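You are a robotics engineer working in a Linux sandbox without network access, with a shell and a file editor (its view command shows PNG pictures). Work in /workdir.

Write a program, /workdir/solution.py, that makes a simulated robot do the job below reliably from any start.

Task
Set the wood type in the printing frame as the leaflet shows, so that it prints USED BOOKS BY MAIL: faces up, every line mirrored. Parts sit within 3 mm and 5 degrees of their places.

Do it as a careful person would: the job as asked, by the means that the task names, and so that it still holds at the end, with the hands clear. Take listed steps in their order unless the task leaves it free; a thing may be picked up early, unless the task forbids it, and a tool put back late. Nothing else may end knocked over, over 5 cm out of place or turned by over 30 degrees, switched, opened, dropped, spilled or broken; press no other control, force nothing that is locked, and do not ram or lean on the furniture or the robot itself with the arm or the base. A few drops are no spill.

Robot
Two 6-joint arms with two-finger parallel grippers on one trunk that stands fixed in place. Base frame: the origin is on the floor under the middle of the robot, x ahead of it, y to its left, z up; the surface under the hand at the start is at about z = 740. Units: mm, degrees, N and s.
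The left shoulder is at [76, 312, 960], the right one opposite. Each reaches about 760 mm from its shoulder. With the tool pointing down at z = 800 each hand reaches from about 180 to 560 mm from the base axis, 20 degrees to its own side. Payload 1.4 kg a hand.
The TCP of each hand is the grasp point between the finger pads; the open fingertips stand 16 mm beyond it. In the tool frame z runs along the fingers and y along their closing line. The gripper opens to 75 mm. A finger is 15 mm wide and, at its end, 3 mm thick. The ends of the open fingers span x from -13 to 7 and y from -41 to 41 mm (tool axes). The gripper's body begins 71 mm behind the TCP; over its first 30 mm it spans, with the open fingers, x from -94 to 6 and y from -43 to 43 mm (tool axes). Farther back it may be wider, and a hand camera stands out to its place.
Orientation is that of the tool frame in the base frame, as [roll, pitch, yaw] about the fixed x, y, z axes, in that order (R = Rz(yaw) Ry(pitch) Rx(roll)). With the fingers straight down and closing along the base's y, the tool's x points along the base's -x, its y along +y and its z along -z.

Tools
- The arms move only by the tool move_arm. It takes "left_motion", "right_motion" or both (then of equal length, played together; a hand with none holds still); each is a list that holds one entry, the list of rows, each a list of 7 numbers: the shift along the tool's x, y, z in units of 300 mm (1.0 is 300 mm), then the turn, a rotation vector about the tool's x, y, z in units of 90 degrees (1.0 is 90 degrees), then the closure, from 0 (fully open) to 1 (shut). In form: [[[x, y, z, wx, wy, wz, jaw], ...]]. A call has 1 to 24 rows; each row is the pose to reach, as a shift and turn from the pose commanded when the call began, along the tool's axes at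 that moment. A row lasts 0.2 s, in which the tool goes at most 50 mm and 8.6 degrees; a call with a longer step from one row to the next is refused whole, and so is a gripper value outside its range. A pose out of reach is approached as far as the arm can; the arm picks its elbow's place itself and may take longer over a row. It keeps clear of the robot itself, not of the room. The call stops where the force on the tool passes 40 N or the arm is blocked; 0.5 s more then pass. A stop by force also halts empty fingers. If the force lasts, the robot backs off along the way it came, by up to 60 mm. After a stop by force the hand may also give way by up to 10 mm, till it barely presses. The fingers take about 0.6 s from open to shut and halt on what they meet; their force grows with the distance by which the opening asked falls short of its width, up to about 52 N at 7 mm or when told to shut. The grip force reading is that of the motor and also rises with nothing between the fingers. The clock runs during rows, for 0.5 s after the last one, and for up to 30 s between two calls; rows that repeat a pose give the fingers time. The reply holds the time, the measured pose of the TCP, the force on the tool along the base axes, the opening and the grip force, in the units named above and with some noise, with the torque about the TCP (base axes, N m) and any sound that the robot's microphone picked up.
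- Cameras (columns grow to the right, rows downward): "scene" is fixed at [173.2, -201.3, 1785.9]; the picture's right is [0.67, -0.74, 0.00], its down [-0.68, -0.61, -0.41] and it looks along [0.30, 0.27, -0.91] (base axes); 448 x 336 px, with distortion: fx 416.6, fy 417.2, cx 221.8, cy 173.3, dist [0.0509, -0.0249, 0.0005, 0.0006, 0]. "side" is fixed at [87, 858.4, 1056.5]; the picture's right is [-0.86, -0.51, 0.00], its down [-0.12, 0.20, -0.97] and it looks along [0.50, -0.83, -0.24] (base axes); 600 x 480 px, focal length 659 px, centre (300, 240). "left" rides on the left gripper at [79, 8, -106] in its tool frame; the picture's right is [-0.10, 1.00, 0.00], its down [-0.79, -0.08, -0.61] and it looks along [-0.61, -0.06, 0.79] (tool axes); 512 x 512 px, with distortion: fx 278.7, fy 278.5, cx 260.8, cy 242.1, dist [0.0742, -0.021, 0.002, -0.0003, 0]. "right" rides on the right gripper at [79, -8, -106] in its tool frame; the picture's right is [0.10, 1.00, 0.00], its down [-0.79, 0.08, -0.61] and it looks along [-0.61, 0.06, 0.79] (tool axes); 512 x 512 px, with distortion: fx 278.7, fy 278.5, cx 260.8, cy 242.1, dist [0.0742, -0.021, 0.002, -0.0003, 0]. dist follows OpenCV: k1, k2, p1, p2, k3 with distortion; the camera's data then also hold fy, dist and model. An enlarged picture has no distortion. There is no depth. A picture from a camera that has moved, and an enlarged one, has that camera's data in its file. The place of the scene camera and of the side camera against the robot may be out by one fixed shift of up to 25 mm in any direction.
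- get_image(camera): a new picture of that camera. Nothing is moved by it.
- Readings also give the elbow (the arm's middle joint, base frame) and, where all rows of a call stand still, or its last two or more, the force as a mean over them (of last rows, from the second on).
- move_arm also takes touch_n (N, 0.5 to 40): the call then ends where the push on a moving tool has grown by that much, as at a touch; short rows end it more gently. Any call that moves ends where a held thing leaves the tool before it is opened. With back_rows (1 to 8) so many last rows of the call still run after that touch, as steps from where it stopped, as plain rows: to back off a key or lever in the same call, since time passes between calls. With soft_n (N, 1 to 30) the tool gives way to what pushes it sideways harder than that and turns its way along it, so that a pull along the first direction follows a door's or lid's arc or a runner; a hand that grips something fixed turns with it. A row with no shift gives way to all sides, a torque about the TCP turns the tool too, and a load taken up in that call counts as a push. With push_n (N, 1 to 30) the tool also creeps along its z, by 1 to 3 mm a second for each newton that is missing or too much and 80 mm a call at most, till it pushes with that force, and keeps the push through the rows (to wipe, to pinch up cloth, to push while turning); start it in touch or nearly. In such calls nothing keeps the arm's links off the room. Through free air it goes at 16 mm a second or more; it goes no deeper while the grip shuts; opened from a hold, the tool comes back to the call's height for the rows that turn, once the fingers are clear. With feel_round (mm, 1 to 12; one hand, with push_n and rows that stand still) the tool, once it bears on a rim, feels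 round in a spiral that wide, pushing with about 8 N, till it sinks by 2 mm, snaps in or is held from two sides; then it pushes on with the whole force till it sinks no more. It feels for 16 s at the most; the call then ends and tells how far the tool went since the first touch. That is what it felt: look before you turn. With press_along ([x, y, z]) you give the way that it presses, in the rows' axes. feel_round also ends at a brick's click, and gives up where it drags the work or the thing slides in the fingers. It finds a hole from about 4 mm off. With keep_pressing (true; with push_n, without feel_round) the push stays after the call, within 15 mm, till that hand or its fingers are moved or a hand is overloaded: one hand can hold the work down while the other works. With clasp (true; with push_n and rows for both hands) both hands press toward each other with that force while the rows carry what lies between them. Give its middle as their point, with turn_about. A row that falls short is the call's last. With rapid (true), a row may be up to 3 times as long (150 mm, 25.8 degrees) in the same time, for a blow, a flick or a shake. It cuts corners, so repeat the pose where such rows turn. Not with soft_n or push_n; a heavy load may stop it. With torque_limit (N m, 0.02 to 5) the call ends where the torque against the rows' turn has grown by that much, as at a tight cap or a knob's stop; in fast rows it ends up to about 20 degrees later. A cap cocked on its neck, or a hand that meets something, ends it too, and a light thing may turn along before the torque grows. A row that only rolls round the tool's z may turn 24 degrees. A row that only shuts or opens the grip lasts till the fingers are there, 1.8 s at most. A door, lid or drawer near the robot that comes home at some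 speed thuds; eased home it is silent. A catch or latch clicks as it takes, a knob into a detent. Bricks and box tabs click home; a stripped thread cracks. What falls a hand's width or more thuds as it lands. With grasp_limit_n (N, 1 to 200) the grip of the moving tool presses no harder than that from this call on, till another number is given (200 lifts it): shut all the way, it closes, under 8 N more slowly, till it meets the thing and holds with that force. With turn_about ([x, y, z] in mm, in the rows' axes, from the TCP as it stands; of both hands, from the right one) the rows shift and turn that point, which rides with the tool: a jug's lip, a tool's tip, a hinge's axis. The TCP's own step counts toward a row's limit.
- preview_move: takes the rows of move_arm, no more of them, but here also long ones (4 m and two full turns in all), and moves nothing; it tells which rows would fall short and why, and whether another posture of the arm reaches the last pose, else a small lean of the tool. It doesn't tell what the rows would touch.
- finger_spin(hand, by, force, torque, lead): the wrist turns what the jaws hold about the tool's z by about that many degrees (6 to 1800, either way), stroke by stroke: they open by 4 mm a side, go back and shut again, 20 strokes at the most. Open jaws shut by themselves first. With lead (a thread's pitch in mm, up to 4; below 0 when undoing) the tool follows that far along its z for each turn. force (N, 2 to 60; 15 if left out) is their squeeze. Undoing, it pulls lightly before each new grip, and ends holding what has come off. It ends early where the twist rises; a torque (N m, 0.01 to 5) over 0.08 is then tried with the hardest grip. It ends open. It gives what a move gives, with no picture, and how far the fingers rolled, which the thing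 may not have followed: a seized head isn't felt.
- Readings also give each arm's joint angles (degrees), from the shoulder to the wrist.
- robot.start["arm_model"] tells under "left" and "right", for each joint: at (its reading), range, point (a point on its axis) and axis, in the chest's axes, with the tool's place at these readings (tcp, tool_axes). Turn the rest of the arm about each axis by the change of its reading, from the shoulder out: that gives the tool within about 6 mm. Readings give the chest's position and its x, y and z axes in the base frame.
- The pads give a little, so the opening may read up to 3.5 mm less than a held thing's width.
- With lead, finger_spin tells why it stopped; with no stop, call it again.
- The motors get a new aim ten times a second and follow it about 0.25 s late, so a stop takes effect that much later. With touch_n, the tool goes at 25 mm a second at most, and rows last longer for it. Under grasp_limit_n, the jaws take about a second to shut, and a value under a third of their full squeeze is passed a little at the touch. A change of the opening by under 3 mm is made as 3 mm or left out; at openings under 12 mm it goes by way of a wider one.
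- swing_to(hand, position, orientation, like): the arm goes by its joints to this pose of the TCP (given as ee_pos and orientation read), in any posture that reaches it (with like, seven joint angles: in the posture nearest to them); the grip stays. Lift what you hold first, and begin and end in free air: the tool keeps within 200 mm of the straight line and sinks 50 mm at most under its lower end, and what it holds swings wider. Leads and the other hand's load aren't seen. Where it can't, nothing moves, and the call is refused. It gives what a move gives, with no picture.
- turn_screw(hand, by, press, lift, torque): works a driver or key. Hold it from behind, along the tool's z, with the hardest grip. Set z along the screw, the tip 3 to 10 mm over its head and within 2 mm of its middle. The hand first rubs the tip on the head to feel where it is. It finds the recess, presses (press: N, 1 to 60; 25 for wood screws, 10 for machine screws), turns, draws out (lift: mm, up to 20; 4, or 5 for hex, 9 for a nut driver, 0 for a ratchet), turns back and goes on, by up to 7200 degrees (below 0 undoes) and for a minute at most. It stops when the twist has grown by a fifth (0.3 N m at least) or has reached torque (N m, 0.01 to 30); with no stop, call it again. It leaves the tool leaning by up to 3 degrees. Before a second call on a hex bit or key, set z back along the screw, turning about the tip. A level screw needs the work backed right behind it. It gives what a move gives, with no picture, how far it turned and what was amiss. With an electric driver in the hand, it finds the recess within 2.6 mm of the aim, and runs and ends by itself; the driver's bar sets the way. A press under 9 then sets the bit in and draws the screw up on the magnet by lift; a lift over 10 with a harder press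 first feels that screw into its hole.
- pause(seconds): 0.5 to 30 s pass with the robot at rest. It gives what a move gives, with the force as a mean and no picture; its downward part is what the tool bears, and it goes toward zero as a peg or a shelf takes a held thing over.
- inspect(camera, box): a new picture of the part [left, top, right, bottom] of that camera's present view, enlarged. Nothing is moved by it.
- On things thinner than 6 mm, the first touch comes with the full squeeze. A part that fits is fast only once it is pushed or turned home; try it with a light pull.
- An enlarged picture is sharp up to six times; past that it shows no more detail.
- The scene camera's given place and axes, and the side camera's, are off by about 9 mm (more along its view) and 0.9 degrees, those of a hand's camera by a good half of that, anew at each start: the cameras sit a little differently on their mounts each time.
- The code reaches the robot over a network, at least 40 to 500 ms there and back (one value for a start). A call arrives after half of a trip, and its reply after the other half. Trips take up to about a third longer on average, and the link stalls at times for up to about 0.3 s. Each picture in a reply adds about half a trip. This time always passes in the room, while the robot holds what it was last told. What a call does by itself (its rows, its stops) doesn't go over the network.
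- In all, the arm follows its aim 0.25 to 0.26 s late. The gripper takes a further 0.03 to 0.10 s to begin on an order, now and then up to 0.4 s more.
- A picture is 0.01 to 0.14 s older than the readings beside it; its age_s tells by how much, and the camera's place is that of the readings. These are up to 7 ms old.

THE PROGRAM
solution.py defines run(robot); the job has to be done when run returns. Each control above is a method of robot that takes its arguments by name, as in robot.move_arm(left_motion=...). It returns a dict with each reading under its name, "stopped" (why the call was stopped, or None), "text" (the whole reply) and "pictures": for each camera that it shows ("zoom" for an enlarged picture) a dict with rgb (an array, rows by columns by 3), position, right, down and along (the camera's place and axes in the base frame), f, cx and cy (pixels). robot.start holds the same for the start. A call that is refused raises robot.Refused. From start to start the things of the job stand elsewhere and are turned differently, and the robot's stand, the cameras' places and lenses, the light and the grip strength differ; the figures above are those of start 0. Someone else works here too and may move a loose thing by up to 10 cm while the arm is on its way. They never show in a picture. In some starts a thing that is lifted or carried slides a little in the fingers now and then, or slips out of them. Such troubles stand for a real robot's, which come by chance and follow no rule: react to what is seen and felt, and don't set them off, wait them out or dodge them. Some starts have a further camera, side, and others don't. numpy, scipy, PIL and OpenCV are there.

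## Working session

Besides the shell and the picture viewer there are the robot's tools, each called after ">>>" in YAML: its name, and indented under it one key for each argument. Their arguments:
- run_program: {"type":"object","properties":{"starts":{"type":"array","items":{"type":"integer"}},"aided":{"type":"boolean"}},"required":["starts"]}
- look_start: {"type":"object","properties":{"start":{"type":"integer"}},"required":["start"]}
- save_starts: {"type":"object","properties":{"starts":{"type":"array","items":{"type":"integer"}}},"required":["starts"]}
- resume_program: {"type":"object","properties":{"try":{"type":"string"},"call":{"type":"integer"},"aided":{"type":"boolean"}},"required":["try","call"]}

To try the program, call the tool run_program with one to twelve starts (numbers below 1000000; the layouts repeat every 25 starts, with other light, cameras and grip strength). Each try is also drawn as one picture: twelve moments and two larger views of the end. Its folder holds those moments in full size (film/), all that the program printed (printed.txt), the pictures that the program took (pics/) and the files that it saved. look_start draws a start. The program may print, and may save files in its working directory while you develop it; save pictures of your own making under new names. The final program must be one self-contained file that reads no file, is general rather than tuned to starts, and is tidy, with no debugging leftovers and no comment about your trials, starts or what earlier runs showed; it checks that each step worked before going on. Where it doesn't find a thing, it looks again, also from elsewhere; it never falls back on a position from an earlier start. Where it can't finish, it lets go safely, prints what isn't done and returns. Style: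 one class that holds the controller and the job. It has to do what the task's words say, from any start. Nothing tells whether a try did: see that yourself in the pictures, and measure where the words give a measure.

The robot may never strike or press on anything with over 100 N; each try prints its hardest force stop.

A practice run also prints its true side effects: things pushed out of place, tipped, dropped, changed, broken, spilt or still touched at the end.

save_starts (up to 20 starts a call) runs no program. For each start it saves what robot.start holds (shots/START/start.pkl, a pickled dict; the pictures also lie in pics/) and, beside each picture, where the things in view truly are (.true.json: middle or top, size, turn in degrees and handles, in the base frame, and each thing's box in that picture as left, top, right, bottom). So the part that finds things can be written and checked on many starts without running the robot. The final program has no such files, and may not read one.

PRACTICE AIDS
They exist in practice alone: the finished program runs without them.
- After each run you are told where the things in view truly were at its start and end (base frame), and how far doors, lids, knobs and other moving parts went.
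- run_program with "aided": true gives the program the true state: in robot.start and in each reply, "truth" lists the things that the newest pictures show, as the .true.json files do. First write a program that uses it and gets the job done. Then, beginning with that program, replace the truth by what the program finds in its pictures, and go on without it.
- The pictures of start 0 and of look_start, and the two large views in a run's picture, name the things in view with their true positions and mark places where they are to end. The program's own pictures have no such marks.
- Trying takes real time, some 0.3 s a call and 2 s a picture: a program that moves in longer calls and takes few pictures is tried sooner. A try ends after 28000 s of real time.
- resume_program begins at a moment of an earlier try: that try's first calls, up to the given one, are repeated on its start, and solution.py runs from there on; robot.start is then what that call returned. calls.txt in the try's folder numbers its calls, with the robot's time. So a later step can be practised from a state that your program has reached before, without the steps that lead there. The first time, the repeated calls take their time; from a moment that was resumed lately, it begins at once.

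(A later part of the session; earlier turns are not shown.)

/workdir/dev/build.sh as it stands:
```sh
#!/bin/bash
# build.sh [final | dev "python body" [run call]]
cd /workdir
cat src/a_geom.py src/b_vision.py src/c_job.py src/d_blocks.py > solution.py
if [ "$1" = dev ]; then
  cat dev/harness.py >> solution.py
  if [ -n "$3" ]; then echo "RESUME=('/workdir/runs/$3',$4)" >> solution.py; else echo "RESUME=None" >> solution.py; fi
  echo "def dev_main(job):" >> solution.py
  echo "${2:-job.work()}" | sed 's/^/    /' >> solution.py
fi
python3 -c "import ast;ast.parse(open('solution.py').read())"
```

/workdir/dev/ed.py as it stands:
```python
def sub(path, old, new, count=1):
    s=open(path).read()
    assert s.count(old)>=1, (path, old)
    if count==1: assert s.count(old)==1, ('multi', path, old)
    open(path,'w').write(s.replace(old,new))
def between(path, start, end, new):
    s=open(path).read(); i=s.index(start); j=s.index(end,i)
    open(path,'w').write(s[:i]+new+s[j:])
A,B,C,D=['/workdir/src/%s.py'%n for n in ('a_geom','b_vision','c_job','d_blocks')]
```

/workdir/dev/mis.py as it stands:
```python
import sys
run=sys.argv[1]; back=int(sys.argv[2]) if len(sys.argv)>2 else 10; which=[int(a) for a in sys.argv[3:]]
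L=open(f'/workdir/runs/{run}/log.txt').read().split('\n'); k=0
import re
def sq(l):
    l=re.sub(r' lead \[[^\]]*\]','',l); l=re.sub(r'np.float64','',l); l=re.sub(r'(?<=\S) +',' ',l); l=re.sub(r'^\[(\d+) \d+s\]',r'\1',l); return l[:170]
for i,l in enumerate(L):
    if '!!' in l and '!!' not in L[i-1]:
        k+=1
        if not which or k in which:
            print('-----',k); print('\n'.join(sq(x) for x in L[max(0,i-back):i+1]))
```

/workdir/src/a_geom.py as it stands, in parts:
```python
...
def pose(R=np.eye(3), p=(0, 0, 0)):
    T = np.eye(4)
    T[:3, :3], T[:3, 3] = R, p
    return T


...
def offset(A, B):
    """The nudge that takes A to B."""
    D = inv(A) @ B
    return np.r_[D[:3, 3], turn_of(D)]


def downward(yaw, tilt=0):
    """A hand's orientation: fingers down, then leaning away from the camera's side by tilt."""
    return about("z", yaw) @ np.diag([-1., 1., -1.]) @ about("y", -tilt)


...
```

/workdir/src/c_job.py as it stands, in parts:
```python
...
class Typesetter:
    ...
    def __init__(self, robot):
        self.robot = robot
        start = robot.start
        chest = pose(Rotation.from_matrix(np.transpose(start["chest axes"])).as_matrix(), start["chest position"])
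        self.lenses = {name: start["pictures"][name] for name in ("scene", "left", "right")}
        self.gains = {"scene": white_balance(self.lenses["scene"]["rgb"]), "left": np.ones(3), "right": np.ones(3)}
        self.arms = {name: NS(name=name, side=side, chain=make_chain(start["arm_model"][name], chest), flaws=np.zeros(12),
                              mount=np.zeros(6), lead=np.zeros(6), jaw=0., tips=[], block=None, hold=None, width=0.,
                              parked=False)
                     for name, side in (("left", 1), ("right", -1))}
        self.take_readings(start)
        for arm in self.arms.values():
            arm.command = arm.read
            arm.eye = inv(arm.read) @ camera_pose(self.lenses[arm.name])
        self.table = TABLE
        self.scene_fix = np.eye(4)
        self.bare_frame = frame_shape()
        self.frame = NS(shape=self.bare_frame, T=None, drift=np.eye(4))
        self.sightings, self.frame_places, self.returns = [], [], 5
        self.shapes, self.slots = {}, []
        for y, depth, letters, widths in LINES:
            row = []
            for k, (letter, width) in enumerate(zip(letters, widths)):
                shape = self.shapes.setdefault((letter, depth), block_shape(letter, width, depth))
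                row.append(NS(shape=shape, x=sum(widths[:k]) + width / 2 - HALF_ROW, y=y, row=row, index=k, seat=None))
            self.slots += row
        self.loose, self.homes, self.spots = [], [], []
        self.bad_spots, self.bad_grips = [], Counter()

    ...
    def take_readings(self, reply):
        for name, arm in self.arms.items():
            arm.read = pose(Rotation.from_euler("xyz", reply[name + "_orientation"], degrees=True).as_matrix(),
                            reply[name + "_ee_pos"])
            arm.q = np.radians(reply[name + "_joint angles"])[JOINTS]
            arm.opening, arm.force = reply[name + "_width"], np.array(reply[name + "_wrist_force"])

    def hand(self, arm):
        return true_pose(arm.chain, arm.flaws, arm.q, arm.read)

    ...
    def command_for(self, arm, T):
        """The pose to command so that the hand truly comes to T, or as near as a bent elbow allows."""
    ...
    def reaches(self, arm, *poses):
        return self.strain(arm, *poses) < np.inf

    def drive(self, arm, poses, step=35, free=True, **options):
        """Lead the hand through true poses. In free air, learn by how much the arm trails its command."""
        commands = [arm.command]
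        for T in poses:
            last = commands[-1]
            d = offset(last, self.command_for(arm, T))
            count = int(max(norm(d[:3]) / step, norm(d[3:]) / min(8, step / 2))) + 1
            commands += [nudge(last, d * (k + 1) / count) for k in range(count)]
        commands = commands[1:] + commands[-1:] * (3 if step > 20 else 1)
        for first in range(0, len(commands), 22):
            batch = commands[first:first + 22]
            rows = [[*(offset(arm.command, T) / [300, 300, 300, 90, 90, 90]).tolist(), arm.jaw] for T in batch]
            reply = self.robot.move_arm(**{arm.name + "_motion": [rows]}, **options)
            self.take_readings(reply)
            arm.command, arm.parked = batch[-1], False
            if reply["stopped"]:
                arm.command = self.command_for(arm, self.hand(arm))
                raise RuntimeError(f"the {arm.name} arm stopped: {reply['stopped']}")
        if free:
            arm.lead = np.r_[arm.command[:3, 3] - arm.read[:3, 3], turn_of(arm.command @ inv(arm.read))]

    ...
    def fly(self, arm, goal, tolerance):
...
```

>>> run_program:
  starts: [3,4,5,6,7,8]

```text
start 3: the program ran to its end; ended at 1029 s after 632 calls; force stops 1, the hardest at 40 N; side effects: none; picture: runs/022_start3/film.png
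truly, at the start (base frame, mm): printing frame middle [518.0, 66.0, 749.0], turned 64.0 degrees; star block middle [631.0, 371.0, 756.0], turned -88.0 degrees; letter u block middle [535.0, 397.0, 756.0], turned -9.0 degrees; letter s block middle [472.0, 297.0, 756.0], turned -90.0 degrees; letter e block middle [550.0, 442.0, 756.0], turned -87.0 degrees; letter d block middle [475.0, -210.0, 756.0], turned -89.0 degrees; star block middle [635.0, -138.0, 756.0], turned -89.0 degrees; large letter b block middle [470.0, 441.0, 756.0], turned -86.0 degrees; large letter o block middle [555.0, -138.0, 756.0], turned -94.0 degrees; large letter o block middle [552.0, 298.0, 756.0], turned -94.0 degrees; large letter k block middle [475.0, -282.0, 756.0], turned -86.0 degrees; large letter s block middle [630.0, 443.0, 756.0], turned -88.0 degrees; letter b block middle [471.0, 369.0, 756.0], turned -87.0 degrees; letter y block middle [475.0, -138.0, 756.0], turned -92.0 degrees; blank block middle [526.0, -217.0, 754.0], turned 136.0 degrees; letter m block middle [632.0, 299.0, 756.0], turned -92.0 degrees
truly, at the end (base frame, mm): printing frame middle [365.0, 62.0, 749.0], turned 63.0 degrees; star block middle [282.0, 29.0, 758.0], turned 63.0 degrees; letter u block middle [328.0, 120.0, 758.0], turned 63.0 degrees; letter s block middle [317.0, 97.0, 758.0], turned 63.0 degrees; letter e block middle [307.0, 76.0, 758.0], turned 63.0 degrees; letter d block middle [296.0, 55.0, 758.0], turned 63.0 degrees; star block middle [343.0, 147.0, 758.0], turned 63.0 degrees; large letter b block middle [395.0, 120.0, 758.0], turned 64.0 degrees; large letter o block middle [379.0, 90.0, 758.0], turned 63.0 degrees; large letter o block middle [364.0, 59.0,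 758.0], turned 63.0 degrees; large letter k block middle [348.0, 28.0, 758.0], turned 63.0 degrees; large letter s block middle [334.0, 1.0, 758.0], turned 63.0 degrees; letter b block middle [471.0, 369.0, 756.0], turned -87.0 degrees; letter y block middle [475.0, -138.0, 756.0], turned -92.0 degrees; blank block middle [526.0, -217.0, 754.0], turned 136.0 degrees; letter m block middle [632.0, 299.0, 756.0], turned -92.0 degrees
Taking stock again: the right hand is held up.
Taking stock again: something is under the right hand.
Taking stock again: the right hand is held up.
Taking stock again: the right hand is held up.
Taking stock again: the right hand is held up.
Taking stock again: the right hand is held up.
Taking stock again: the right hand is held up.
Taking stock again: the right hand is held up.
Taking stock again: the right hand is held up.
Taking stock again: the right hand is held up.
Taking stock again: the right hand is held up.
Taking stock again: the right hand is held up.
Taking stock again: the right hand is held up.
Taking stock again: the right hand is held up.
Taking stock again: the right hand is held up.
Taking stock again: something is under the right hand.
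Taking stock again: the right hand is held up.
Taking stock again: the right hand is held up.
Taking stock again: the right hand is held up.
Taking stock again: the right hand is held up.
Taking stock again: the L block cannot be gripped.
Taking stock again: the L block cannot be gripped.
Taking stock again: the L block cannot be gripped.
Taking stock again: the L block cannot be gripped.
Taking stock again: the L block cannot be gripped.
Not set: L, I, A, M, blank, Y, B
set 11 real 697 s; calls 632 ; mishaps 59

start 4: the program ran to its end; ended at 1595 s after 835 calls; force stops 3, the hardest at 44 N; side effects: none; picture: runs/022_start4/film.png
truly, at the start (base frame, mm): printing frame middle [544.0, -45.0, 749.0], turned 174.0 degrees; star block middle [635.0, 270.0, 756.0], turned -89.0 degrees; letter u block middle [555.0, 270.0, 756.0], turned -91.0 degrees; letter s block middle [475.0, 198.0, 756.0], turned -90.0 degrees; letter e block middle [555.0, 342.0, 756.0], turned -88.0 degrees; letter d block middle [475.0, -310.0, 756.0], turned -89.0 degrees; star block middle [635.0, -238.0, 756.0], turned -89.0 degrees; large letter b block middle [475.0, 342.0, 756.0], turned -87.0 degrees; large letter o block middle [555.0, -238.0, 756.0], turned -94.0 degrees; large letter o block middle [555.0, 198.0, 756.0], turned -95.0 degrees; large letter k block middle [475.0, -382.0, 756.0], turned -86.0 degrees; large letter s block middle [635.0, 342.0, 756.0], turned -89.0 degrees; letter b block middle [475.0, 270.0, 756.0], turned -87.0 degrees; letter y block middle [475.0, -238.0, 756.0], turned -92.0 degrees; blank block middle [526.0, -300.0, 754.0], turned 40.0 degrees; letter m block middle [635.0, 198.0, 756.0], turned -93.0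 degrees
truly, at the end (base frame, mm): printing frame middle [376.0, -44.0, 749.0], turned 175.0 degrees; star block middle [304.0, -97.0, 758.0], turned 175.0 degrees; letter u block middle [334.0, -99.0, 759.0], turned 175.0 degrees; letter s block middle [362.0, -102.0, 758.0], turned 175.0 degrees; letter e block middle [384.0, -103.0, 758.0], turned 175.0 degrees; letter d block middle [408.0, -106.0, 758.0], turned 175.0 degrees; star block middle [437.0, -108.0, 758.0], turned 175.0 degrees; large letter b block middle [309.0, -38.0, 758.0], turned 175.0 degrees; large letter o block middle [343.0, -41.0, 760.0], turned 175.0 degrees; large letter o block middle [378.0, -44.0, 758.0], turned 175.0 degrees; large letter k block middle [413.0, -47.0, 758.0], turned 175.0 degrees; large letter s block middle [444.0, -50.0, 758.0], turned 175.0 degrees; letter b block middle [311.0, 21.0, 758.0], turned 175.0 degrees; letter y block middle [338.0, 19.0, 758.0], turned 175.0 degrees; blank block middle [359.0, 17.0, 756.0], turned -5.0 degrees; letter m block middle [383.0, 15.0, 758.0], turned 175.0 degrees
Taking stock again: the fingers missed the D block.
Taking stock again: something is under the left hand.
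Taking stock again: something is under the left hand.
Taking stock again: the right arm stopped: stopped in row 3 (right hand): the force on the tool passed its limit at 44 N (the readings are from after the stop); the commanded pose is now the measured one.
Taking stock again: the right arm stopped: stopped in row 2 (right hand): the force on the tool passed its limit at 42 N (the readings are from after the stop); the commanded pose is now the measured one.
Taking stock again: the right hand is held up.
Taking stock again: the right hand is held up.
Taking stock again: the right hand is held up.
Taking stock again: the right arm stopped: stopped in row 3 (right hand): the force on the tool passed its limit at 44 N (the readings are from after the stop); the commanded pose is now the measured one.
The type is set, and the frame stands 170 mm from where it stood.
set 18 real 1139 s; calls 835 ; mishaps 17

start 5: the program ran to its end; ended at 1411 s after 702 calls; force stops 1, the hardest at 42 N; side effects: none; picture: runs/022_start5/film.png
truly, at the start (base frame, mm): printing frame middle [525.0, 8.0, 749.0], turned -152.0 degrees; star block middle [635.0, 270.0, 756.0], turned -89.0 degrees; letter u block middle [530.0, 288.0, 756.0], turned 93.0 degrees; letter s block middle [475.0, 198.0, 756.0], turned -90.0 degrees; letter e block middle [555.0, 342.0, 756.0], turned -88.0 degrees; letter d block middle [468.0, -302.0, 756.0], turned -91.0 degrees; star block middle [632.0, -238.0, 756.0], turned -91.0 degrees; large letter b block middle [475.0, 342.0, 756.0], turned -87.0 degrees; large letter o block middle [552.0, -234.0, 756.0], turned -97.0 degrees; large letter o block middle [555.0, 198.0, 756.0], turned -95.0 degrees; large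 letter k block middle [465.0, -374.0, 756.0], turned -89.0 degrees; large letter s block middle [635.0, 342.0, 756.0], turned -89.0 degrees; letter b block middle [475.0, 270.0, 756.0], turned -87.0 degrees; letter y block middle [472.0, -231.0, 756.0], turned -94.0 degrees; blank block middle [548.0, -306.0, 754.0], turned -92.0 degrees; letter m block middle [635.0, 198.0, 756.0], turned -93.0 degrees
truly, at the end (base frame, mm): printing frame middle [372.0, 4.0, 749.0], turned -152.0 degrees; star block middle [342.0, -79.0, 758.0], turned -151.0 degrees; letter u block middle [369.0, -65.0, 758.0], turned -152.0 degrees; letter s block middle [392.0, -52.0, 758.0], turned -152.0 degrees; letter e block middle [412.0, -42.0, 758.0], turned -152.0 degrees; letter d block middle [433.0, -30.0, 758.0], turned -152.0 degrees; star block middle [459.0, -16.0, 758.0], turned -152.0 degrees; large letter b block middle [313.0, -28.0, 758.0], turned -152.0 degrees; large letter o block middle [343.0, -12.0, 758.0], turned -152.0 degrees; large letter o block middle [374.0, 5.0, 758.0], turned -152.0 degrees; large letter k block middle [405.0, 21.0, 758.0], turned -152.0 degrees; large letter s block middle [432.0, 36.0, 758.0], turned -152.0 degrees; letter b block middle [282.0, 22.0, 758.0], turned -152.0 degrees; letter y block middle [305.0, 35.0, 758.0], turned -152.0 degrees; blank block middle [324.0, 45.0, 756.0], turned -152.0 degrees; letter m block middle [346.0, 56.0, 758.0], turned -152.0 degrees
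Taking stock again: the left arm stopped: stopped in row 2 (left hand): the force on the tool passed its limit at 42 N (the readings are from after the stop); the commanded pose is now the measured one.
Taking stock again: the left hand is held up.
Taking stock again: the left hand is held up.
Taking stock again: the left hand is held up.
Taking stock again: the left hand is held up.
The type is set, and the frame stands 155 mm from where it stood.
set 18 real 910 s; calls 702 ; mishaps 6

start 6: the program ran to its end; ended at 2815 s after 1857 calls; force stops 1, the hardest at 42 N; side effects: none; picture: runs/022_start6/film.png
truly, at the start (base frame, mm): printing frame middle [515.0, 26.0, 749.0], turned -59.0 degrees; star block middle [635.0, 320.0, 756.0], turned -89.0 degrees; letter u block middle [555.0, 320.0, 756.0], turned -91.0 degrees; letter s block middle [475.0, 248.0, 756.0], turned -90.0 degrees; letter e block middle [555.0, 392.0, 756.0], turned -88.0 degrees; letter d block middle [475.0, -260.0, 756.0], turned -89.0 degrees; star block middle [635.0, -188.0, 756.0], turned -89.0 degrees; large letter b block middle [475.0, 392.0, 756.0], turned -87.0 degrees; large letter o block middle [555.0, -188.0, 756.0], turned -94.0 degrees; large letter o block middle [555.0, 248.0, 756.0], turned -95.0 degrees; large letter k block middle [475.0, -332.0, 756.0], turned -86.0 degrees; large letter s block middle [635.0, 392.0, 756.0], turned -89.0 degrees; letter b block middle [475.0, 320.0, 756.0], turned -87.0 degrees; letter y block middle [475.0, -188.0, 756.0], turned -92.0 degrees; blank block middle [533.0, -268.0, 754.0], turned 103.0 degrees; letter m block middle [635.0, 248.0, 756.0], turned -93.0 degrees
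truly, at the end (base frame, mm): printing frame middle [373.0, 23.0, 749.0], turned -60.0 degrees; star block middle [390.0, 110.0, 758.0], turned -60.0 degrees; letter u block middle [442.0, 21.0, 763.0], turned -60.0 degrees; letter s block middle [429.0, 44.0, 763.0], turned -59.0 degrees; letter e block middle [417.0, 64.0, 758.0], turned -61.0 degrees; letter d block middle [405.0, 85.0, 758.0], turned -60.0 degrees; star block middle [457.0, -5.0, 758.0], turned -60.0 degrees; large letter b block middle [406.0, -34.0, 758.0], turned -60.0 degrees; large letter o block middle [388.0, -5.0, 758.0], turned -60.0 degrees; large letter o block middle [371.0, 26.0, 758.0], turned -60.0 degrees; large letter k block middle [354.0, 55.0, 758.0], turned -60.0 degrees; large letter s block middle [338.0, 82.0, 758.0], turned -60.0 degrees; letter b block middle [357.0, -67.0, 758.0], turned -60.0 degrees; letter y block middle [344.0, -44.0, 758.0], turned -60.0 degrees; blank block middle [333.0, -26.0, 756.0], turned 120.0 degrees; letter m block middle [321.0, -5.0, 758.0], turned -60.0 degrees
Taking stock again: the left arm stopped: stopped in row 2 (left hand): the force on the tool passed its limit at 42 N (the readings are from after the stop); the commanded pose is now the measured one.
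Taking stock again: the left hand is held up.
Taking stock again: the left hand is held up.
Taking stock again: the left hand is held up.
Taking stock again: the left hand is held up.
Taking stock again: the left hand is held up.
Taking stock again: the left hand is held up.
Taking stock again: the U block is not to be seen.
Taking stock again: the U block is not to be seen.
Taking stock again: the U block is not to be seen.
Taking stock again: the U block is not to be seen.
Taking stock again: the U block is not to be seen.
Taking stock again: the left hand is held up.
Taking stock again: the U block is not to be seen.
Taking stock again: the U block is not to be seen.
Taking stock again: the U block is not to be seen.
Taking stock again: the U block is not to be seen.
Taking stock again: the U block is not to be seen.
Taking stock again: the left hand is held up.
Taking stock again: the U block is not to be seen.
Taking stock again: the U block is not to be seen.
Taking stock again: the U block is not to be seen.
Taking stock again: the U block is not to be seen.
Taking stock again: the U block is not to be seen.
Taking stock again: the U block is not to be seen.
Not set: U
set 17 real 2095 s; calls 1857 ; mishaps 35

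start 7: the program ran to its end; ended at 3574 s after 2212 calls; force stops 1, the hardest at 41 N; side effects: none; picture: runs/022_start7/film.png
truly, at the start (base frame, mm): printing frame middle [521.0, 1.0, 749.0], turned -75.0 degrees; star block middle [635.0, 270.0, 756.0], turned -89.0 degrees; letter u block middle [543.0, 293.0, 756.0], turned -109.0 degrees; letter s block middle [475.0, 198.0, 756.0], turned -90.0 degrees; letter e block middle [555.0, 342.0, 756.0], turned -88.0 degrees; letter d block middle [468.0, -301.0, 756.0], turned -91.0 degrees; star block middle [631.0, -235.0, 756.0], turned -91.0 degrees; large letter b block middle [475.0, 342.0, 756.0], turned -87.0 degrees; large letter o block middle [551.0, -232.0, 756.0], turned -97.0 degrees; large letter o block middle [555.0, 198.0, 756.0], turned -95.0 degrees; large letter k block middle [466.0, -373.0, 756.0], turned -88.0 degrees; large letter s block middle [635.0, 342.0, 756.0], turned -89.0 degrees; letter b block middle [475.0, 270.0, 756.0], turned -87.0 degrees; letter y block middle [471.0, -229.0, 756.0], turned -94.0 degrees; blank block middle [554.0, -329.0, 754.0], turned 26.0 degrees; letter m block middle [635.0, 198.0, 756.0], turned -93.0 degrees
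truly, at the end (base frame, mm): printing frame middle [372.0, -3.0, 749.0], turned -75.0 degrees; star block middle [412.0, 76.0, 758.0], turned -75.0 degrees; letter u block middle [439.0, -22.0, 758.0], turned -75.0 degrees; letter s block middle [432.0, 3.0, 758.0], turned -75.0 degrees; letter e block middle [426.0, 25.0, 758.0], turned -75.0 degrees; letter d block middle [420.0, 48.0, 758.0], turned -75.0 degrees; star block middle [446.0, -52.0, 758.0], turned -75.0 degrees; large letter b block middle [390.0, -67.0, 758.0], turned -75.0 degrees; large letter o block middle [372.0, 0.0, 758.0], turned -75.0 degrees; large letter o block middle [381.0, -34.0, 758.0], turned -75.0 degrees; large letter k block middle [363.0, 33.0, 758.0], turned -75.0 degrees; large letter s block middle [355.0, 63.0, 758.0], turned -75.0 degrees; letter b block middle [333.0, -86.0, 758.0], turned -75.0 degrees; letter y block middle [327.0, -61.0, 758.0], turned -75.0 degrees; blank block middle [316.0, -19.0, 753.0], turned 106.0 degrees; letter m block middle [317.0, -187.0, 752.0], turned -180.0 degrees
Taking stock again: the L block is not seen to sit in its slot.
Taking stock again: the A block is no longer where it lay.
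Taking stock again: the right arm stopped: stopped in row 3 (right hand): the force on the tool passed its limit at 41 N (the readings are from after the stop); the commanded pose is now the measured one.
Taking stock again: the right hand is held up.
Taking stock again: the right hand is held up.
Taking stock again: the right hand is held up.
Taking stock again: the right hand is held up.
Taking stock again: the right hand is held up.
Taking stock again: the left hand is held up.
Taking stock again: the M block does not go into its slot.
Taking stock again: the right hand is held up.
Taking stock again: the right hand is held up.
Taking stock again: the right hand is held up.
Taking stock again: the work is not getting on.
Taking stock again: the M block does not go into its slot.
Taking stock again: the right hand is held up.
Taking stock again: the blank block cannot be gripped.
Taking stock again: the blank block cannot be gripped.
Taking stock again: the blank block is no longer where it lay.
Taking stock again: the blank block cannot be gripped.
Taking stock again: the blank block cannot be gripped.
Taking stock again: the blank block cannot be gripped.
Taking stock again: the blank block cannot be gripped.
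Taking stock again: the blank block is no longer where it lay.
Taking stock again: the blank block cannot be gripped.
Not set: M, blank
set 16 real 2444 s; calls 2212 ; mishaps 47

start 8: the program ran to its end; ended at 2558 s after 1634 calls; force stops 1, the hardest at 41 N; side effects: none; picture: runs/022_start8/film.png
truly, at the start (base frame, mm): printing frame middle [501.0, -14.0, 749.0], turned 71.0 degrees; star block middle [635.0, 270.0, 756.0], turned -89.0 degrees; letter u block middle [527.0, 252.0, 756.0], turned 84.0 degrees; letter s block middle [475.0, 198.0, 756.0], turned -90.0 degrees; letter e block middle [555.0, 342.0, 756.0], turned -88.0 degrees; letter d block middle [475.0, -310.0, 756.0], turned -89.0 degrees; star block middle [635.0, -238.0, 756.0], turned -89.0 degrees; large letter b block middle [475.0, 342.0, 756.0], turned -87.0 degrees; large letter o block middle [555.0, -238.0, 756.0], turned -94.0 degrees; large letter o block middle [555.0, 198.0, 756.0], turned -95.0 degrees; large letter k block middle [475.0, -382.0, 756.0], turned -86.0 degrees; large letter s block middle [635.0, 342.0, 756.0], turned -89.0 degrees; letter b block middle [475.0, 270.0, 756.0], turned -87.0 degrees; letter y block middle [475.0, -238.0, 756.0], turned -92.0 degrees; blank block middle [574.0, -325.0, 754.0], turned 149.0 degrees; letter m block middle [635.0, 198.0, 756.0], turned -93.0 degrees
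truly, at the end (base frame, mm): printing frame middle [367.0, -10.0, 749.0], turned 72.0 degrees; star block middle [292.0, -52.0, 758.0], turned 73.0 degrees; letter u block middle [322.0, 43.0, 758.0], turned 72.0 degrees; letter s block middle [314.0, 18.0, 758.0], turned 72.0 degrees; letter e block middle [246.0, -20.0, 750.0], turned -139.0 degrees; letter d block middle [294.0, -12.0, 767.0], turned 104.0 degrees; star block middle [332.0, 71.0, 758.0], turned 72.0 degrees; large letter b block middle [387.0, 52.0, 758.0], turned 72.0 degrees; large letter o block middle [366.0, -13.0, 758.0], turned 72.0 degrees; large letter o block middle [377.0, 20.0, 758.0], turned 72.0 degrees; large letter k block middle [356.0, -45.0, 758.0], turned 72.0 degrees; large letter s block middle [347.0, -75.0, 758.0], turned 72.0 degrees; letter b block middle [444.0, 37.0, 758.0], turned 72.0 degrees; letter y block middle [437.0, 13.0, 758.0], turned 72.0 degrees; blank block middle [430.0, -6.0, 756.0], turned -108.0 degrees; letter m block middle [423.0, -30.0, 758.0], turned 72.0 degrees
Taking stock again: the right arm stopped: stopped in row 3 (right hand): the force on the tool passed its limit at 41 N (the readings are from after the stop); the commanded pose is now the measured one.
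Taking stock again: the right hand is held up.
Taking stock again: the right hand is held up.
Taking stock again: the right hand is held up.
Taking stock again: the right hand is held up.
Taking stock again: the right hand is held up.
Taking stock again: the right hand is held up.
Taking stock again: the right hand is held up.
Taking stock again: the right hand is held up.
Taking stock again: the right hand is held up.
Taking stock again: the right hand is held up.
Taking stock again: the right hand is held up.
Taking stock again: the right hand is held up.
Taking stock again: the right hand is held up.
Taking stock again: the right hand is held up.
Taking stock again: the right hand is held up.
Taking stock again: the right hand is held up.
Taking stock again: the right hand is held up.
Taking stock again: the right hand is held up.
Taking stock again: the right hand is held up.
Taking stock again: the right hand is held up.
Taking stock again: the right hand is held up.
Taking stock again: the right hand is held up.
Taking stock again: the right hand is held up.
Taking stock again: the right hand is held up.
Not set: D, E
set 16 real 2035 s; calls 1634 ; mishaps 50
```

```bash
cd /workdir; sed -i "s/l=re.sub(r' lead \\\\\[\[^\\\\\]\]\*\\\\\]','',l); //" dev/mis.py; cat dev/mis.py | grep "def sq" -A1; python3 dev/mis.py 022_start5 22 1 2
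```

```text
def sq(l):
    l=re.sub(r'np.float64','',l); l=re.sub(r'(?<=\S) +',' ',l); l=re.sub(r'^\[(\d+) \d+s\]',r'\1',l); return l[:170]
----- 1
636 seat slot(A,-34,-59) 0.99 [ 1. -0.1 0.1 -0.2 -0.2 0.2] 0.97 face 0.85
636 seat slot(M,-2,-59) 0.91 [ 0.9 -0. -0. -0.4 0.2 -0.1] 0.99 face 0.84
636 seat slot(blank,22,-59) 4.13 [ 4.1 -0.3 0.2 0.3 0. 0.1] 0.88 face 0.99
636 seat slot(Y,43,-59) 1.10 [ 1.1 -0.2 0.2 -0.2 0.3 -0.2] 1.0 face 0.72
636 seat slot(B,68,-59) 1.26 [ 1.3 -0.3 0.3 -0. 0.2 -0.1] 0.98 face 0.79
636 draw_frame [154.9 4.8 0. ]
636 frame_grip [154.9 4.8 0. ]
636 -> [left,{cost=69.25 width=48 opening=57.00 route=[154.9 4.8 0. ] T=<[370.5 2.3 777.2] ty28.1 t28.0>}]
637 grip left (57.0,) 57.5 0.0
638 drive left 16 <[370.5 2.3 817.2] ty28.1 t28.0> miss [-2.6 1.4 0.7] [-0.2 -0. -0.4] lead [ 1.9 -0.1 0.2 0. -0.1 0.1] F [-0.1, -0.5, 0.6] w 57.5
639 look left [374.5 4.4 740.1] 170 f 291
639 spot_frame view [374.5 4.4 740.1] 10 [-151.9]
639 -> {T=<[375.4 5.7 741.4] y-152.1 t0.7> score=0.94}
640 drive left 1 <[371.3 3.6 797.2] ty28.1 t28.0> miss [-0.2 0.5 0.8] [ 0.1 -0.1 -0.1] lead [ 2.1 -0.6 -0.6 -0.1 -0. 0.2] F [-0.7, -0.8, 0.3] w 57.5
641 drive left 1 <[371.3 3.6 777.2] ty28.1 t28.0> miss [-0.2 -1.5 0.1] [ 0.2 -0.1 -0.1] lead [ 2.1 -0.6 -0.6 -0.1 -0. 0.2] F [-1.0, -0.3, 1.3] w 57.5
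642 grip left (0,) 46.7 55.5
643 drive left 1 <[385.3 3.6 778.9] ty28.1 t28.0> miss [-11.4 0.1 -0.5] [0.2 2.8 0. ] lead [13.6 -0.7 -0.5 -0.3 -2.9 0.1] F [-5.8, -0.6, 6.4] w 46.7
644 drive left 1 <[387.9 4. 778.9] ty28.1 t28.0> miss [-12.3 0.5 -1.2] [ 0. 3.1 -0.3] lead [25.9 -1.2 0.3 -0.3 -5.9 0.4] F [-12.5, -2.3, 11.2] w 46.7
645 drive left 1 <[389.6 4.9 778.9] ty28.1 t28.0> miss [-12.8 0.3 -1.5] [ 0.1 3.3 -0.4] lead [38.8 -1.5 1.4 -0.4 -9.3 0.8] F [-17.2, -0.8, 14.9] w 46.7
646 drive left 1 <[390.8 5.4 778.9] ty28.1 t28.0> miss [-13.1 0.5 -2.7] [-0.5 3.1 -0.6] lead [ 51.9 -2.1 3.7 0. -12.3 1.4] F [-20.6, -2.7, 19.5] w 46.7
647 drive left 1 <[391.7 6.2 778.9] ty28.1 t28.0> miss [-12.7 0.3 -3. ] [-0.1 3.4 -0.5] lead [ 64.7 -2.4 6.2 0.1 -15.7 1.9] F [-26.3, -2.9, 23.4] w 46.7
648 STOP stopped in row 2 (left hand): the force on the tool passed its limit at 42 N (the readings are from after the stop); the commanded pose is now the measured one
648 !! drive RuntimeError('the left arm stopped: stopped in row 2 (left hand): the force on the tool passed its limit at 42 N (the readings are from after the stop); the 
----- 2
636 seat slot(Y,43,-59) 1.10 [ 1.1 -0.2 0.2 -0.2 0.3 -0.2] 1.0 face 0.72
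636 seat slot(B,68,-59) 1.26 [ 1.3 -0.3 0.3 -0. 0.2 -0.1] 0.98 face 0.79
636 draw_frame [154.9 4.8 0. ]
636 frame_grip [154.9 4.8 0. ]
636 -> [left,{cost=69.25 width=48 opening=57.00 route=[154.9 4.8 0. ] T=<[370.5 2.3 777.2] ty28.1 t28.0>}]
637 grip left (57.0,) 57.5 0.0
638 drive left 16 <[370.5 2.3 817.2] ty28.1 t28.0> miss [-2.6 1.4 0.7] [-0.2 -0. -0.4] lead [ 1.9 -0.1 0.2 0. -0.1 0.1] F [-0.1, -0.5, 0.6] w 57.5
639 look left [374.5 4.4 740.1] 170 f 291
639 spot_frame view [374.5 4.4 740.1] 10 [-151.9]
639 -> {T=<[375.4 5.7 741.4] y-152.1 t0.7> score=0.94}
640 drive left 1 <[371.3 3.6 797.2] ty28.1 t28.0> miss [-0.2 0.5 0.8] [ 0.1 -0.1 -0.1] lead [ 2.1 -0.6 -0.6 -0.1 -0. 0.2] F [-0.7, -0.8, 0.3] w 57.5
641 drive left 1 <[371.3 3.6 777.2] ty28.1 t28.0> miss [-0.2 -1.5 0.1] [ 0.2 -0.1 -0.1] lead [ 2.1 -0.6 -0.6 -0.1 -0. 0.2] F [-1.0, -0.3, 1.3] w 57.5
642 grip left (0,) 46.7 55.5
643 drive left 1 <[385.3 3.6 778.9] ty28.1 t28.0> miss [-11.4 0.1 -0.5] [0.2 2.8 0. ] lead [13.6 -0.7 -0.5 -0.3 -2.9 0.1] F [-5.8, -0.6, 6.4] w 46.7
644 drive left 1 <[387.9 4. 778.9] ty28.1 t28.0> miss [-12.3 0.5 -1.2] [ 0. 3.1 -0.3] lead [25.9 -1.2 0.3 -0.3 -5.9 0.4] F [-12.5, -2.3, 11.2] w 46.7
645 drive left 1 <[389.6 4.9 778.9] ty28.1 t28.0> miss [-12.8 0.3 -1.5] [ 0.1 3.3 -0.4] lead [38.8 -1.5 1.4 -0.4 -9.3 0.8] F [-17.2, -0.8, 14.9] w 46.7
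646 drive left 1 <[390.8 5.4 778.9] ty28.1 t28.0> miss [-13.1 0.5 -2.7] [-0.5 3.1 -0.6] lead [ 51.9 -2.1 3.7 0. -12.3 1.4] F [-20.6, -2.7, 19.5] w 46.7
647 drive left 1 <[391.7 6.2 778.9] ty28.1 t28.0> miss [-12.7 0.3 -3. ] [-0.1 3.4 -0.5] lead [ 64.7 -2.4 6.2 0.1 -15.7 1.9] F [-26.3, -2.9, 23.4] w 46.7
648 STOP stopped in row 2 (left hand): the force on the tool passed its limit at 42 N (the readings are from after the stop); the commanded pose is now the measured one
648 !! drive RuntimeError('the left arm stopped: stopped in row 2 (left hand): the force on the tool passed its limit at 42 N (the readings are from after the stop); the 
649 drive left 1 <[372.7 4.2 778. ] ty27.5 t23.0> miss [-7.8 -2.5 4.5] [-0.1 1.9 -0.8] lead [ 2.1 -0.6 -0.6 -0.1 -0. 0.2] F [12.0, 0.6, -2.4] w 46.7
650 grip left (57.0,) 57.2 2.0
650 !! draw_frame RuntimeError('the left arm stopped: stopped in row 2 (left hand): the force on the tool passed its limit at 42 N (the readings are from after the stop);
```

```bash
cd /workdir && python3 dev/mis.py 022_start3 16 1; grep -n "STOP" runs/022_start*/log.txt | cut -c1-60; grep -A22 "frame_grip" runs/022_start5/log.txt | head -26 | grep drive | sed 's/  */ /g' | cut -c1-170 | tail -12
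```

```text
----- 1
407 drive right 1 <[ 557.9 -138. 795.8] ty-94.2 t9.5> miss [-0.9 0.9 -2. ] [0.2 0.5 0.1] lead [-0. -0.9 0.8 -0.1 -0.4 -0.2] F [0.7, 0.0, -0.3] w 64.6
408 drive right 1 <[ 557.9 -138. 795.8] ty-94.2 t9.5> miss [-0.7 0.2 -0.6] [-0.1 -0.3 -0.2] lead [ 0.6 -1.1 1.2 -0.1 -0.1 0. ] F [0.2, -0.9, 0.0] w 64.6
408 sight right {shape=large O T=<[ 557.9 -138. 742.7] y-94.2 t0.0> score=0.99}
409 look right [ 557.9 -138. 752.7] 60 f 731
409 -> True
410 drive right 1 <[ 558.1 -138.3 765.5] ty-94.0 t9.5> miss [ 1.3 -0.3 3.1] [-0. -0.3 -0.2] lead [ 0.6 -1.1 1.2 -0.1 -0.1 0. ] F [-0.2, -0.1, -0.2] w 64.6
411 drive right 1 <[ 558.1 -138.3 765.5] ty-94.0 t9.5> miss [ 1.3 -0.4 3. ] [-0. -0.3 -0.2] lead [-0.7 -0.6 -2. -0.1 0.2 0.2] F [0.0, 0.4, 0.1] w 64.6
412 drive right 1 <[ 558.1 -138.3 765.5] ty-94.0 t9.5> miss [-0.1 -0.3 -1.2] [-0.1 0.3 0.2] lead [-0.7 -0.3 -0.6 0.1 -0.1 -0. ] F [2.9, 0.7, -0.7] w 64.6
413 grip right (0, 20) 47.5 15.8
414 drive right 1 <[ 557.7 -139.1 808.4] ty-93.9 t9.6> miss [-1.8 -1. -2. ] [ 0.1 0.1 -0.1] lead [ 1.1 0.8 1.4 -0. -0.1 0.1] F [-0.1, 0.1, -1.0] w 47.5
414 -> True
414 put_down right <[230. -47. 740.1] y90.0 t0.0>
416 drive right 28 <[230. -47. 793.2] ty90.0 t9.5> miss [ 0.4 0.5 13.2] [ 0.2 -0. -0.4] lead [ 0.6 0.4 -11.9 -0.2 -0.1 0.5] F [-0.7, -0.1, -0.7] w 47.5
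417 drive right 1 <[230. -47. 793.2] ty90.0 t9.5> miss [ 0.5 0.6 13.3] [ 0.2 -0. -0.4] lead [ 0.1 -0.1 -25.3 -0.3 -0.2 0.9] F [-0.8, -0.8, 0.0] w 47.5
418 drive right 1 <[230. -47. 793.2] ty90.0 t9.5> miss [ 0.5 0.6 13.3] [ 0.2 -0. -0.4] lead [ -0.4 -0.5 -38.8 -0.5 -0.2 1.3] F [-0.4, -0.1, -1.3] w 47.5
419 drive right 1 <[230.5 -46.4 806.5] ty89.6 t9.4> miss [ 0.8 0.7 39.3] [ 0.1 -0.1 -0.6] lead [ -0.7 -0.4 -39.5 -0.1 0. 0.6] F [0.0, 0.4, -0.7] w 47.5
419 !! put_down RuntimeError('the right hand is held up')
runs/022_start3/log.txt:1224:[557 933s]       STOP stopped i
runs/022_start4/log.txt:1624:[754 1407s]      STOP stopped i
runs/022_start4/log.txt:1688:[777 1457s]      STOP stopped i
runs/022_start4/log.txt:1859:[825 1570s]      STOP stopped i
runs/022_start5/log.txt:1337:[648 1264s]      STOP stopped i
runs/022_start6/log.txt:1450:[696 1227s]      STOP stopped i
runs/022_start7/log.txt:1499:[683 1180s]      STOP stopped i
runs/022_start8/log.txt:1350:[651 1140s]      STOP stopped i
[59 123s] drive left 1 <[406.7 18.5 768.9] ty-62.5 t0.0> miss [10.8 -0.8 -3.2] [-0.9 -2.1 -0.3] lead [-10.7 1.6 1.2 0.8 2.1 0.3] F [6.8, 1.0, -0.5] w 14.0
[60 125s] drive left 1 <[403.5 17.8 768.2] ty-62.5 t0.0> miss [11.8 -1.4 -2.5] [-0.5 -2.8 -0.1] lead [-22.6 3.1 3.9 1.3 4.9 0.5] F [10.7, 1.7, -4.1] w 14.3
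[61 126s] drive left 1 <[401.3 16.5 765.6] ty-62.5 t0.0> miss [ 9. -2.5 -0.2] [-0.2 -2.2 0.5] lead [-31.6 5.6 4.1 1.5 7.2 0.1] F [9.4, 3.5, -2.8] w 14.3
[62 128s] drive left 1 <[396.3 14.5 766.3] ty-62.5 t0.0> miss [ 7. -2.4 -0.8] [-0.2 -1.8 0.5] lead [-38.6 7.9 5. 1.7 9. -0.4] F [10.4, 3.7, -4.0] w 14.3
[63 129s] drive left 1 <[389.4 12.7 765.4] ty-62.5 t0.0> miss [ 8.2 -1.4 0.2] [-0.5 -1.9 0.3] lead [-46.8 9.3 5. 2.2 11. -0.6] F [13.6, 2.6, -0.3] w 14.3
[64 131s] drive left 1 <[383.6 12.1 768.2] ty-62.5 t0.0> miss [ 1.5 -2.6 -2.3] [-0.3 -1.3 0.1] lead [-48.3 11.9 7.3 2.5 12.3 -0.7] F [13.7, 1.6, 1.5] w 14.3
[65 132s] drive left 1 <[371.1 10.5 769.7] ty-62.5 t0.0> miss [-2. -2. -2.8] [-0.5 0.8 -0.1] lead [-46.3 13.9 10.1 2.9 11.4 -0.7] F [10.0, 0.5, -8.0] w 13.8
[66 134s] drive left 1 <[355.1 9.8 764.1] ty-62.5 t0.0> miss [ 0.9 -0.9 2.3] [-0.6 0. -1. ] lead [-47.2 14.9 7.9 3.6 11.4 0.2] F [14.0, 1.3, 0.4] w 13.8
[67 135s] drive left 1 <[342.1 10.3 769.5] ty-62.5 t0.0> miss [-2.7 -2.2 -2.2] [-0.3 0. -0.4] lead [-44.5 17.1 10. 4. 11.3 0.5] F [11.8, -0.2, -3.4] w 14.0
[68 137s] drive left 1 <[325.6 10. 767.7] ty-62.5 t0.0> miss [-0.6 -1.9 -0.5] [-0.4 0.3 -0.4] lead [-43.9 19. 10.5 4.5 11. 0.8] F [12.2, 1.1, -1.2] w 13.8
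[69 138s] drive left 1 <[311.2 10.4 769.2] ty-62.5 t0.0> miss [-1. -2.1 -1.8] [-0.1 0.4 -0.1] lead [-42.9 21.1 12.3 4.6 10.6 0.9] F [12.1, -2.0, -2.6] w 13.8
[70 140s] drive left 1 <[296.5 11.2 768.4] ty-62.5 t0.0> miss [-4.3 -0.2 -0.2] [-0.4 0.8 -0.4] lead [-38.6 21.3 12.5 5. 9.8 1.1] F [6.9, 0.5, -8.7] w 13.8
```

```bash
cd /workdir && python3 - <<'EOF'
exec(open('dev/ed.py').read())
sub(C,'''                arm.command = self.command_for(arm, self.hand(arm))
                raise''','''                arm.command = arm.read
                raise''')
EOF
cat > tmp/body.py <<'EOF'
import re
arm=job.arms['right']
def rows(Ts): return [[[*(offset(arm.command,T)/[300,300,300,90,90,90]).tolist(),0] for T in Ts]]
for yaw in (0,30,60,90,120,150,-30,-60,-90):
    job.fly(arm,pose(downward(yaw),[370,-60,850]),5)
    out=[]
    for tilt in (-20,0,20):
      for z in (775,800):
        xs=np.arange(325,205,-5)
        Ts=[pose(downward(yaw,tilt),[x,-60,z]) for x in xs]
        t=job.robot.preview_move(right_motion=rows(Ts))['text']
        if yaw==90 and tilt==0 and z==775: print(t)
        m=re.search(r'[Rr]ows? (\d+)',t)
        mine=next((x for x,T in zip(xs,Ts) if not job.reaches(arm,T)),0)
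        out.append(f"{xs[int(m[1])-1] if m else 0}/{mine}")
    print(yaw,*out)
job.fly(arm,pose(downward(90),[260,-60,800]),5)
r=job.robot.move_arm(right_motion=rows([pose(downward(90),[x,-60,790]) for x in (240,220,200,200)]))
print(r['text'][:500], r['stopped'], [k for k in r if 'left' not in k and 'right' not in k])
EOF
dev/build.sh dev "$(cat tmp/body.py)"
```

```text
(no output)
```

>>> run_program:
  starts: [3]

```text
start 3: the program ran to its end; ended at 47 s after 70 calls; force stops 0; side effects: none; picture: runs/023_start3/film.png
truly, at the start (base frame, mm): printing frame middle [518.0, 66.0, 749.0], turned 64.0 degrees; star block middle [631.0, 371.0, 756.0], turned -88.0 degrees; letter u block middle [535.0, 397.0, 756.0], turned -9.0 degrees; letter s block middle [472.0, 297.0, 756.0], turned -90.0 degrees; letter e block middle [550.0, 442.0, 756.0], turned -87.0 degrees; letter d block middle [475.0, -210.0, 756.0], turned -89.0 degrees; star block middle [635.0, -138.0, 756.0], turned -89.0 degrees; large letter b block middle [470.0, 441.0, 756.0], turned -86.0 degrees; large letter o block middle [555.0, -138.0, 756.0], turned -94.0 degrees; large letter o block middle [552.0, 298.0, 756.0], turned -94.0 degrees; large letter k block middle [475.0, -282.0, 756.0], turned -86.0 degrees; large letter s block middle [630.0, 443.0, 756.0], turned -88.0 degrees; letter b block middle [471.0, 369.0, 756.0], turned -87.0 degrees; letter y block middle [475.0, -138.0, 756.0], turned -92.0 degrees; blank block middle [526.0, -217.0, 754.0], turned 136.0 degrees; letter m block middle [632.0, 299.0, 756.0], turned -92.0 degrees
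truly, at the end (base frame, mm): printing frame middle [518.0, 66.0, 749.0], turned 64.0 degrees; star block middle [631.0, 371.0, 756.0], turned -88.0 degrees; letter u block middle [535.0, 397.0, 756.0], turned -9.0 degrees; letter s block middle [472.0, 297.0, 756.0], turned -90.0 degrees; letter e block middle [550.0, 442.0, 756.0], turned -87.0 degrees; letter d block middle [475.0, -210.0, 756.0], turned -89.0 degrees; star block middle [635.0, -138.0, 756.0], turned -89.0 degrees; large letter b block middle [470.0, 441.0, 756.0], turned -86.0 degrees; large letter o block middle [555.0, -138.0, 756.0], turned -94.0 degrees; large letter o block middle [552.0, 298.0, 756.0], turned -94.0 degrees; large letter k block middle [475.0, -282.0, 756.0], turned -86.0 degrees; large letter s block middle [630.0, 443.0, 756.0], turned -88.0 degrees; letter b block middle [471.0, 369.0, 756.0], turned -87.0 degrees; letter y block middle [475.0, -138.0, 756.0], turned -92.0 degrees; blank block middle [526.0, -217.0, 754.0], turned 136.0 degrees; letter m block middle [632.0, 299.0, 756.0], turned -92.0 degrees
0 0/240 0/0 0/275 0/275 295/315 0/315
30 0/245 0/0 0/275 0/275 280/305 215/305
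60 0/225 0/215 215/245 215/245 225/265 225/265
right hand would fall short: row 22, 23, 24 (row 22: the arm would meet the robot's body; short by 8.0 mm and 0.0 degrees; no clear posture reaches the last pose from here; it does with the tool turned by [-21.0, 21.0, 0.0] degrees about the base axes)
90 220/225 220/225 220/225 220/225 220/225 220/225
120 270/290 270/275 260/270 260/270 245/255 230/0
150 285/325 285/300 270/285 270/285 250/260 225/0
-30 0/245 0/0 0/275 0/275 285/305 210/305
-60 0/225 0/215 215/245 215/245 245/265 225/265
-90 0/325 0/325 0/325 0/325 285/325 285/325
Traceback (most recent call last):
  File "solution.py", line 1616, in run
    dev_main(job)
    ~~~~~~~~^^^^^
  File "solution.py", line 1647, in dev_main
    job.fly(arm,pose(downward(90),[260,-60,800]),5)
    ~~~~~~~^^^^^^^^^^^^^^^^^^^^^^^^^^^^^^^^^^^^^^^^
  File "solution.py", line 735, in fly
    self.move(arm, [ends[0], *between, ends[1], goal], tolerance, 45)
    ~~~~~~~~~^^^^^^^^^^^^^^^^^^^^^^^^^^^^^^^^^^^^^^^^^^^^^^^^^^^^^^^^
  File "solution.py", line 712, in move
    raise RuntimeError(f"the {arm.name} hand is held up")
RuntimeError: the right hand is held up

set 0 real 25 s; calls 70 ; mishaps 0
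```

```bash
cd /workdir && tail -8 runs/023_start3/calls.txt | cut -c1-300; cat > tmp/body.py <<'EOF'
arm=job.arms['right']
def rows(Ts): return [[[*(offset(arm.read,T)/[300,300,300,90,90,90]).tolist(),0] for T in Ts]]
def show(r): print(r['text'][:r['text'].find('left_ee')][:420].replace('\n',' | '), '|| stopped:', r['stopped'], r['right_ee_pos'], r['right_orientation']); job.take_readings(r)
job.fly(arm,pose(downward(90),[260,-60,800]),5)
r=job.robot.move_arm(right_motion=rows([pose(downward(90),[x,-60,790]) for x in (240,220,200,200)])); show(r)
print([k for k in r if 'left' not in k and 'right' not in k])
r=job.robot.move_arm(right_motion=[[[0,0,0,0,0,0,0]]*2]); show(r)
r=job.robot.move_arm(right_motion=rows([pose(downward(90),[x,-60,810]) for x in (260,300,340,380,420,460,500,540,580,580)])); show(r)
r=job.robot.move_arm(right_motion=[[[0,0,0,0,0,0,0]]*2]); show(r)
r=job.robot.move_arm(right_motion=[[[0,0,-.1,0,0,0,0]]*2]); show(r)
print(r['text'][-400:])
EOF
dev/build.sh dev "$(cat tmp/body.py)"
```

```text
63 37.5 s preview_move
64 37.6 s preview_move
65 37.7 s preview_move
66 37.8 s preview_move
67 37.9 s preview_move
68 42.9 s move_arm
69 45.4 s move_arm
70 47.0 s move_arm
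```

>>> run_program:
  starts: [3]

```text
start 3: the program ran to its end; ended at 10 s after 6 calls; force stops 0; side effects: none; picture: runs/024_start3/film.png
truly, at the start (base frame, mm): printing frame middle [518.0, 66.0, 749.0], turned 64.0 degrees; star block middle [631.0, 371.0, 756.0], turned -88.0 degrees; letter u block middle [535.0, 397.0, 756.0], turned -9.0 degrees; letter s block middle [472.0, 297.0, 756.0], turned -90.0 degrees; letter e block middle [550.0, 442.0, 756.0], turned -87.0 degrees; letter d block middle [475.0, -210.0, 756.0], turned -89.0 degrees; star block middle [635.0, -138.0, 756.0], turned -89.0 degrees; large letter b block middle [470.0, 441.0, 756.0], turned -86.0 degrees; large letter o block middle [555.0, -138.0, 756.0], turned -94.0 degrees; large letter o block middle [552.0, 298.0, 756.0], turned -94.0 degrees; large letter k block middle [475.0, -282.0, 756.0], turned -86.0 degrees; large letter s block middle [630.0, 443.0, 756.0], turned -88.0 degrees; letter b block middle [471.0, 369.0, 756.0], turned -87.0 degrees; letter y block middle [475.0, -138.0, 756.0], turned -92.0 degrees; blank block middle [526.0, -217.0, 754.0], turned 136.0 degrees; letter m block middle [632.0, 299.0, 756.0], turned -92.0 degrees
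truly, at the end (base frame, mm): printing frame middle [518.0, 66.0, 749.0], turned 64.0 degrees; star block middle [631.0, 371.0, 756.0], turned -88.0 degrees; letter u block middle [535.0, 397.0, 756.0], turned -9.0 degrees; letter s block middle [472.0, 297.0, 756.0], turned -90.0 degrees; letter e block middle [550.0, 442.0, 756.0], turned -87.0 degrees; letter d block middle [475.0, -210.0, 756.0], turned -89.0 degrees; star block middle [635.0, -138.0, 756.0], turned -89.0 degrees; large letter b block middle [470.0, 441.0, 756.0], turned -86.0 degrees; large letter o block middle [555.0, -138.0, 756.0], turned -94.0 degrees; large letter o block middle [552.0, 298.0, 756.0], turned -94.0 degrees; large letter k block middle [475.0, -282.0, 756.0], turned -86.0 degrees; large letter s block middle [630.0, 443.0, 756.0], turned -88.0 degrees; letter b block middle [471.0, 369.0, 756.0], turned -87.0 degrees; letter y block middle [475.0, -138.0, 756.0], turned -92.0 degrees; blank block middle [526.0, -217.0, 754.0], turned 136.0 degrees; letter m block middle [632.0, 299.0, 756.0], turned -92.0 degrees
clock: 5.3 |  || stopped: None [227.3, -60.5, 788.8] [179.6, -0.3, -89.9]
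['stopped', 'text', 'clock', 'chest position', 'chest axes', 'pictures']
clock: 6.3 |  || stopped: None [227.2, -60.7, 788.7] [179.6, -0.4, -89.9]
clock: 8.6 |  || stopped: None [527.8, -41.1, 816.7] [-173.8, 3.8, -89.9]
clock: 9.6 |  || stopped: None [546.4, -30.1, 816.3] [-169.4, 6.6, -90.0]
clock: 10.4 |  || stopped: None [527.5, -40.9, 806.5] [-173.9, 3.7, -90.5]
t angles: [33.0, 76.7, 0.0, 20.8, 75.3, 90.3, -56.3]
right_elbow: [291.9, -149.1, 1021.0]
right hand out of reach, approached as far as the arm can: row 1 (row 1: joint 4 at its end (1 is at the shoulder); short by 14.0 mm and 0.0 degrees)
right joints allow a turn about the tool's z of: [0.0, -60.0]
chest position: [0.0, -0.1, 960.0]
chest axes: [[1.0, 0.0, 0.0], [0.0, 1.0, 0.0], [0.0, 0.0, 1.0]]
set 0 real 4 s; calls 6 ; mishaps 0
```

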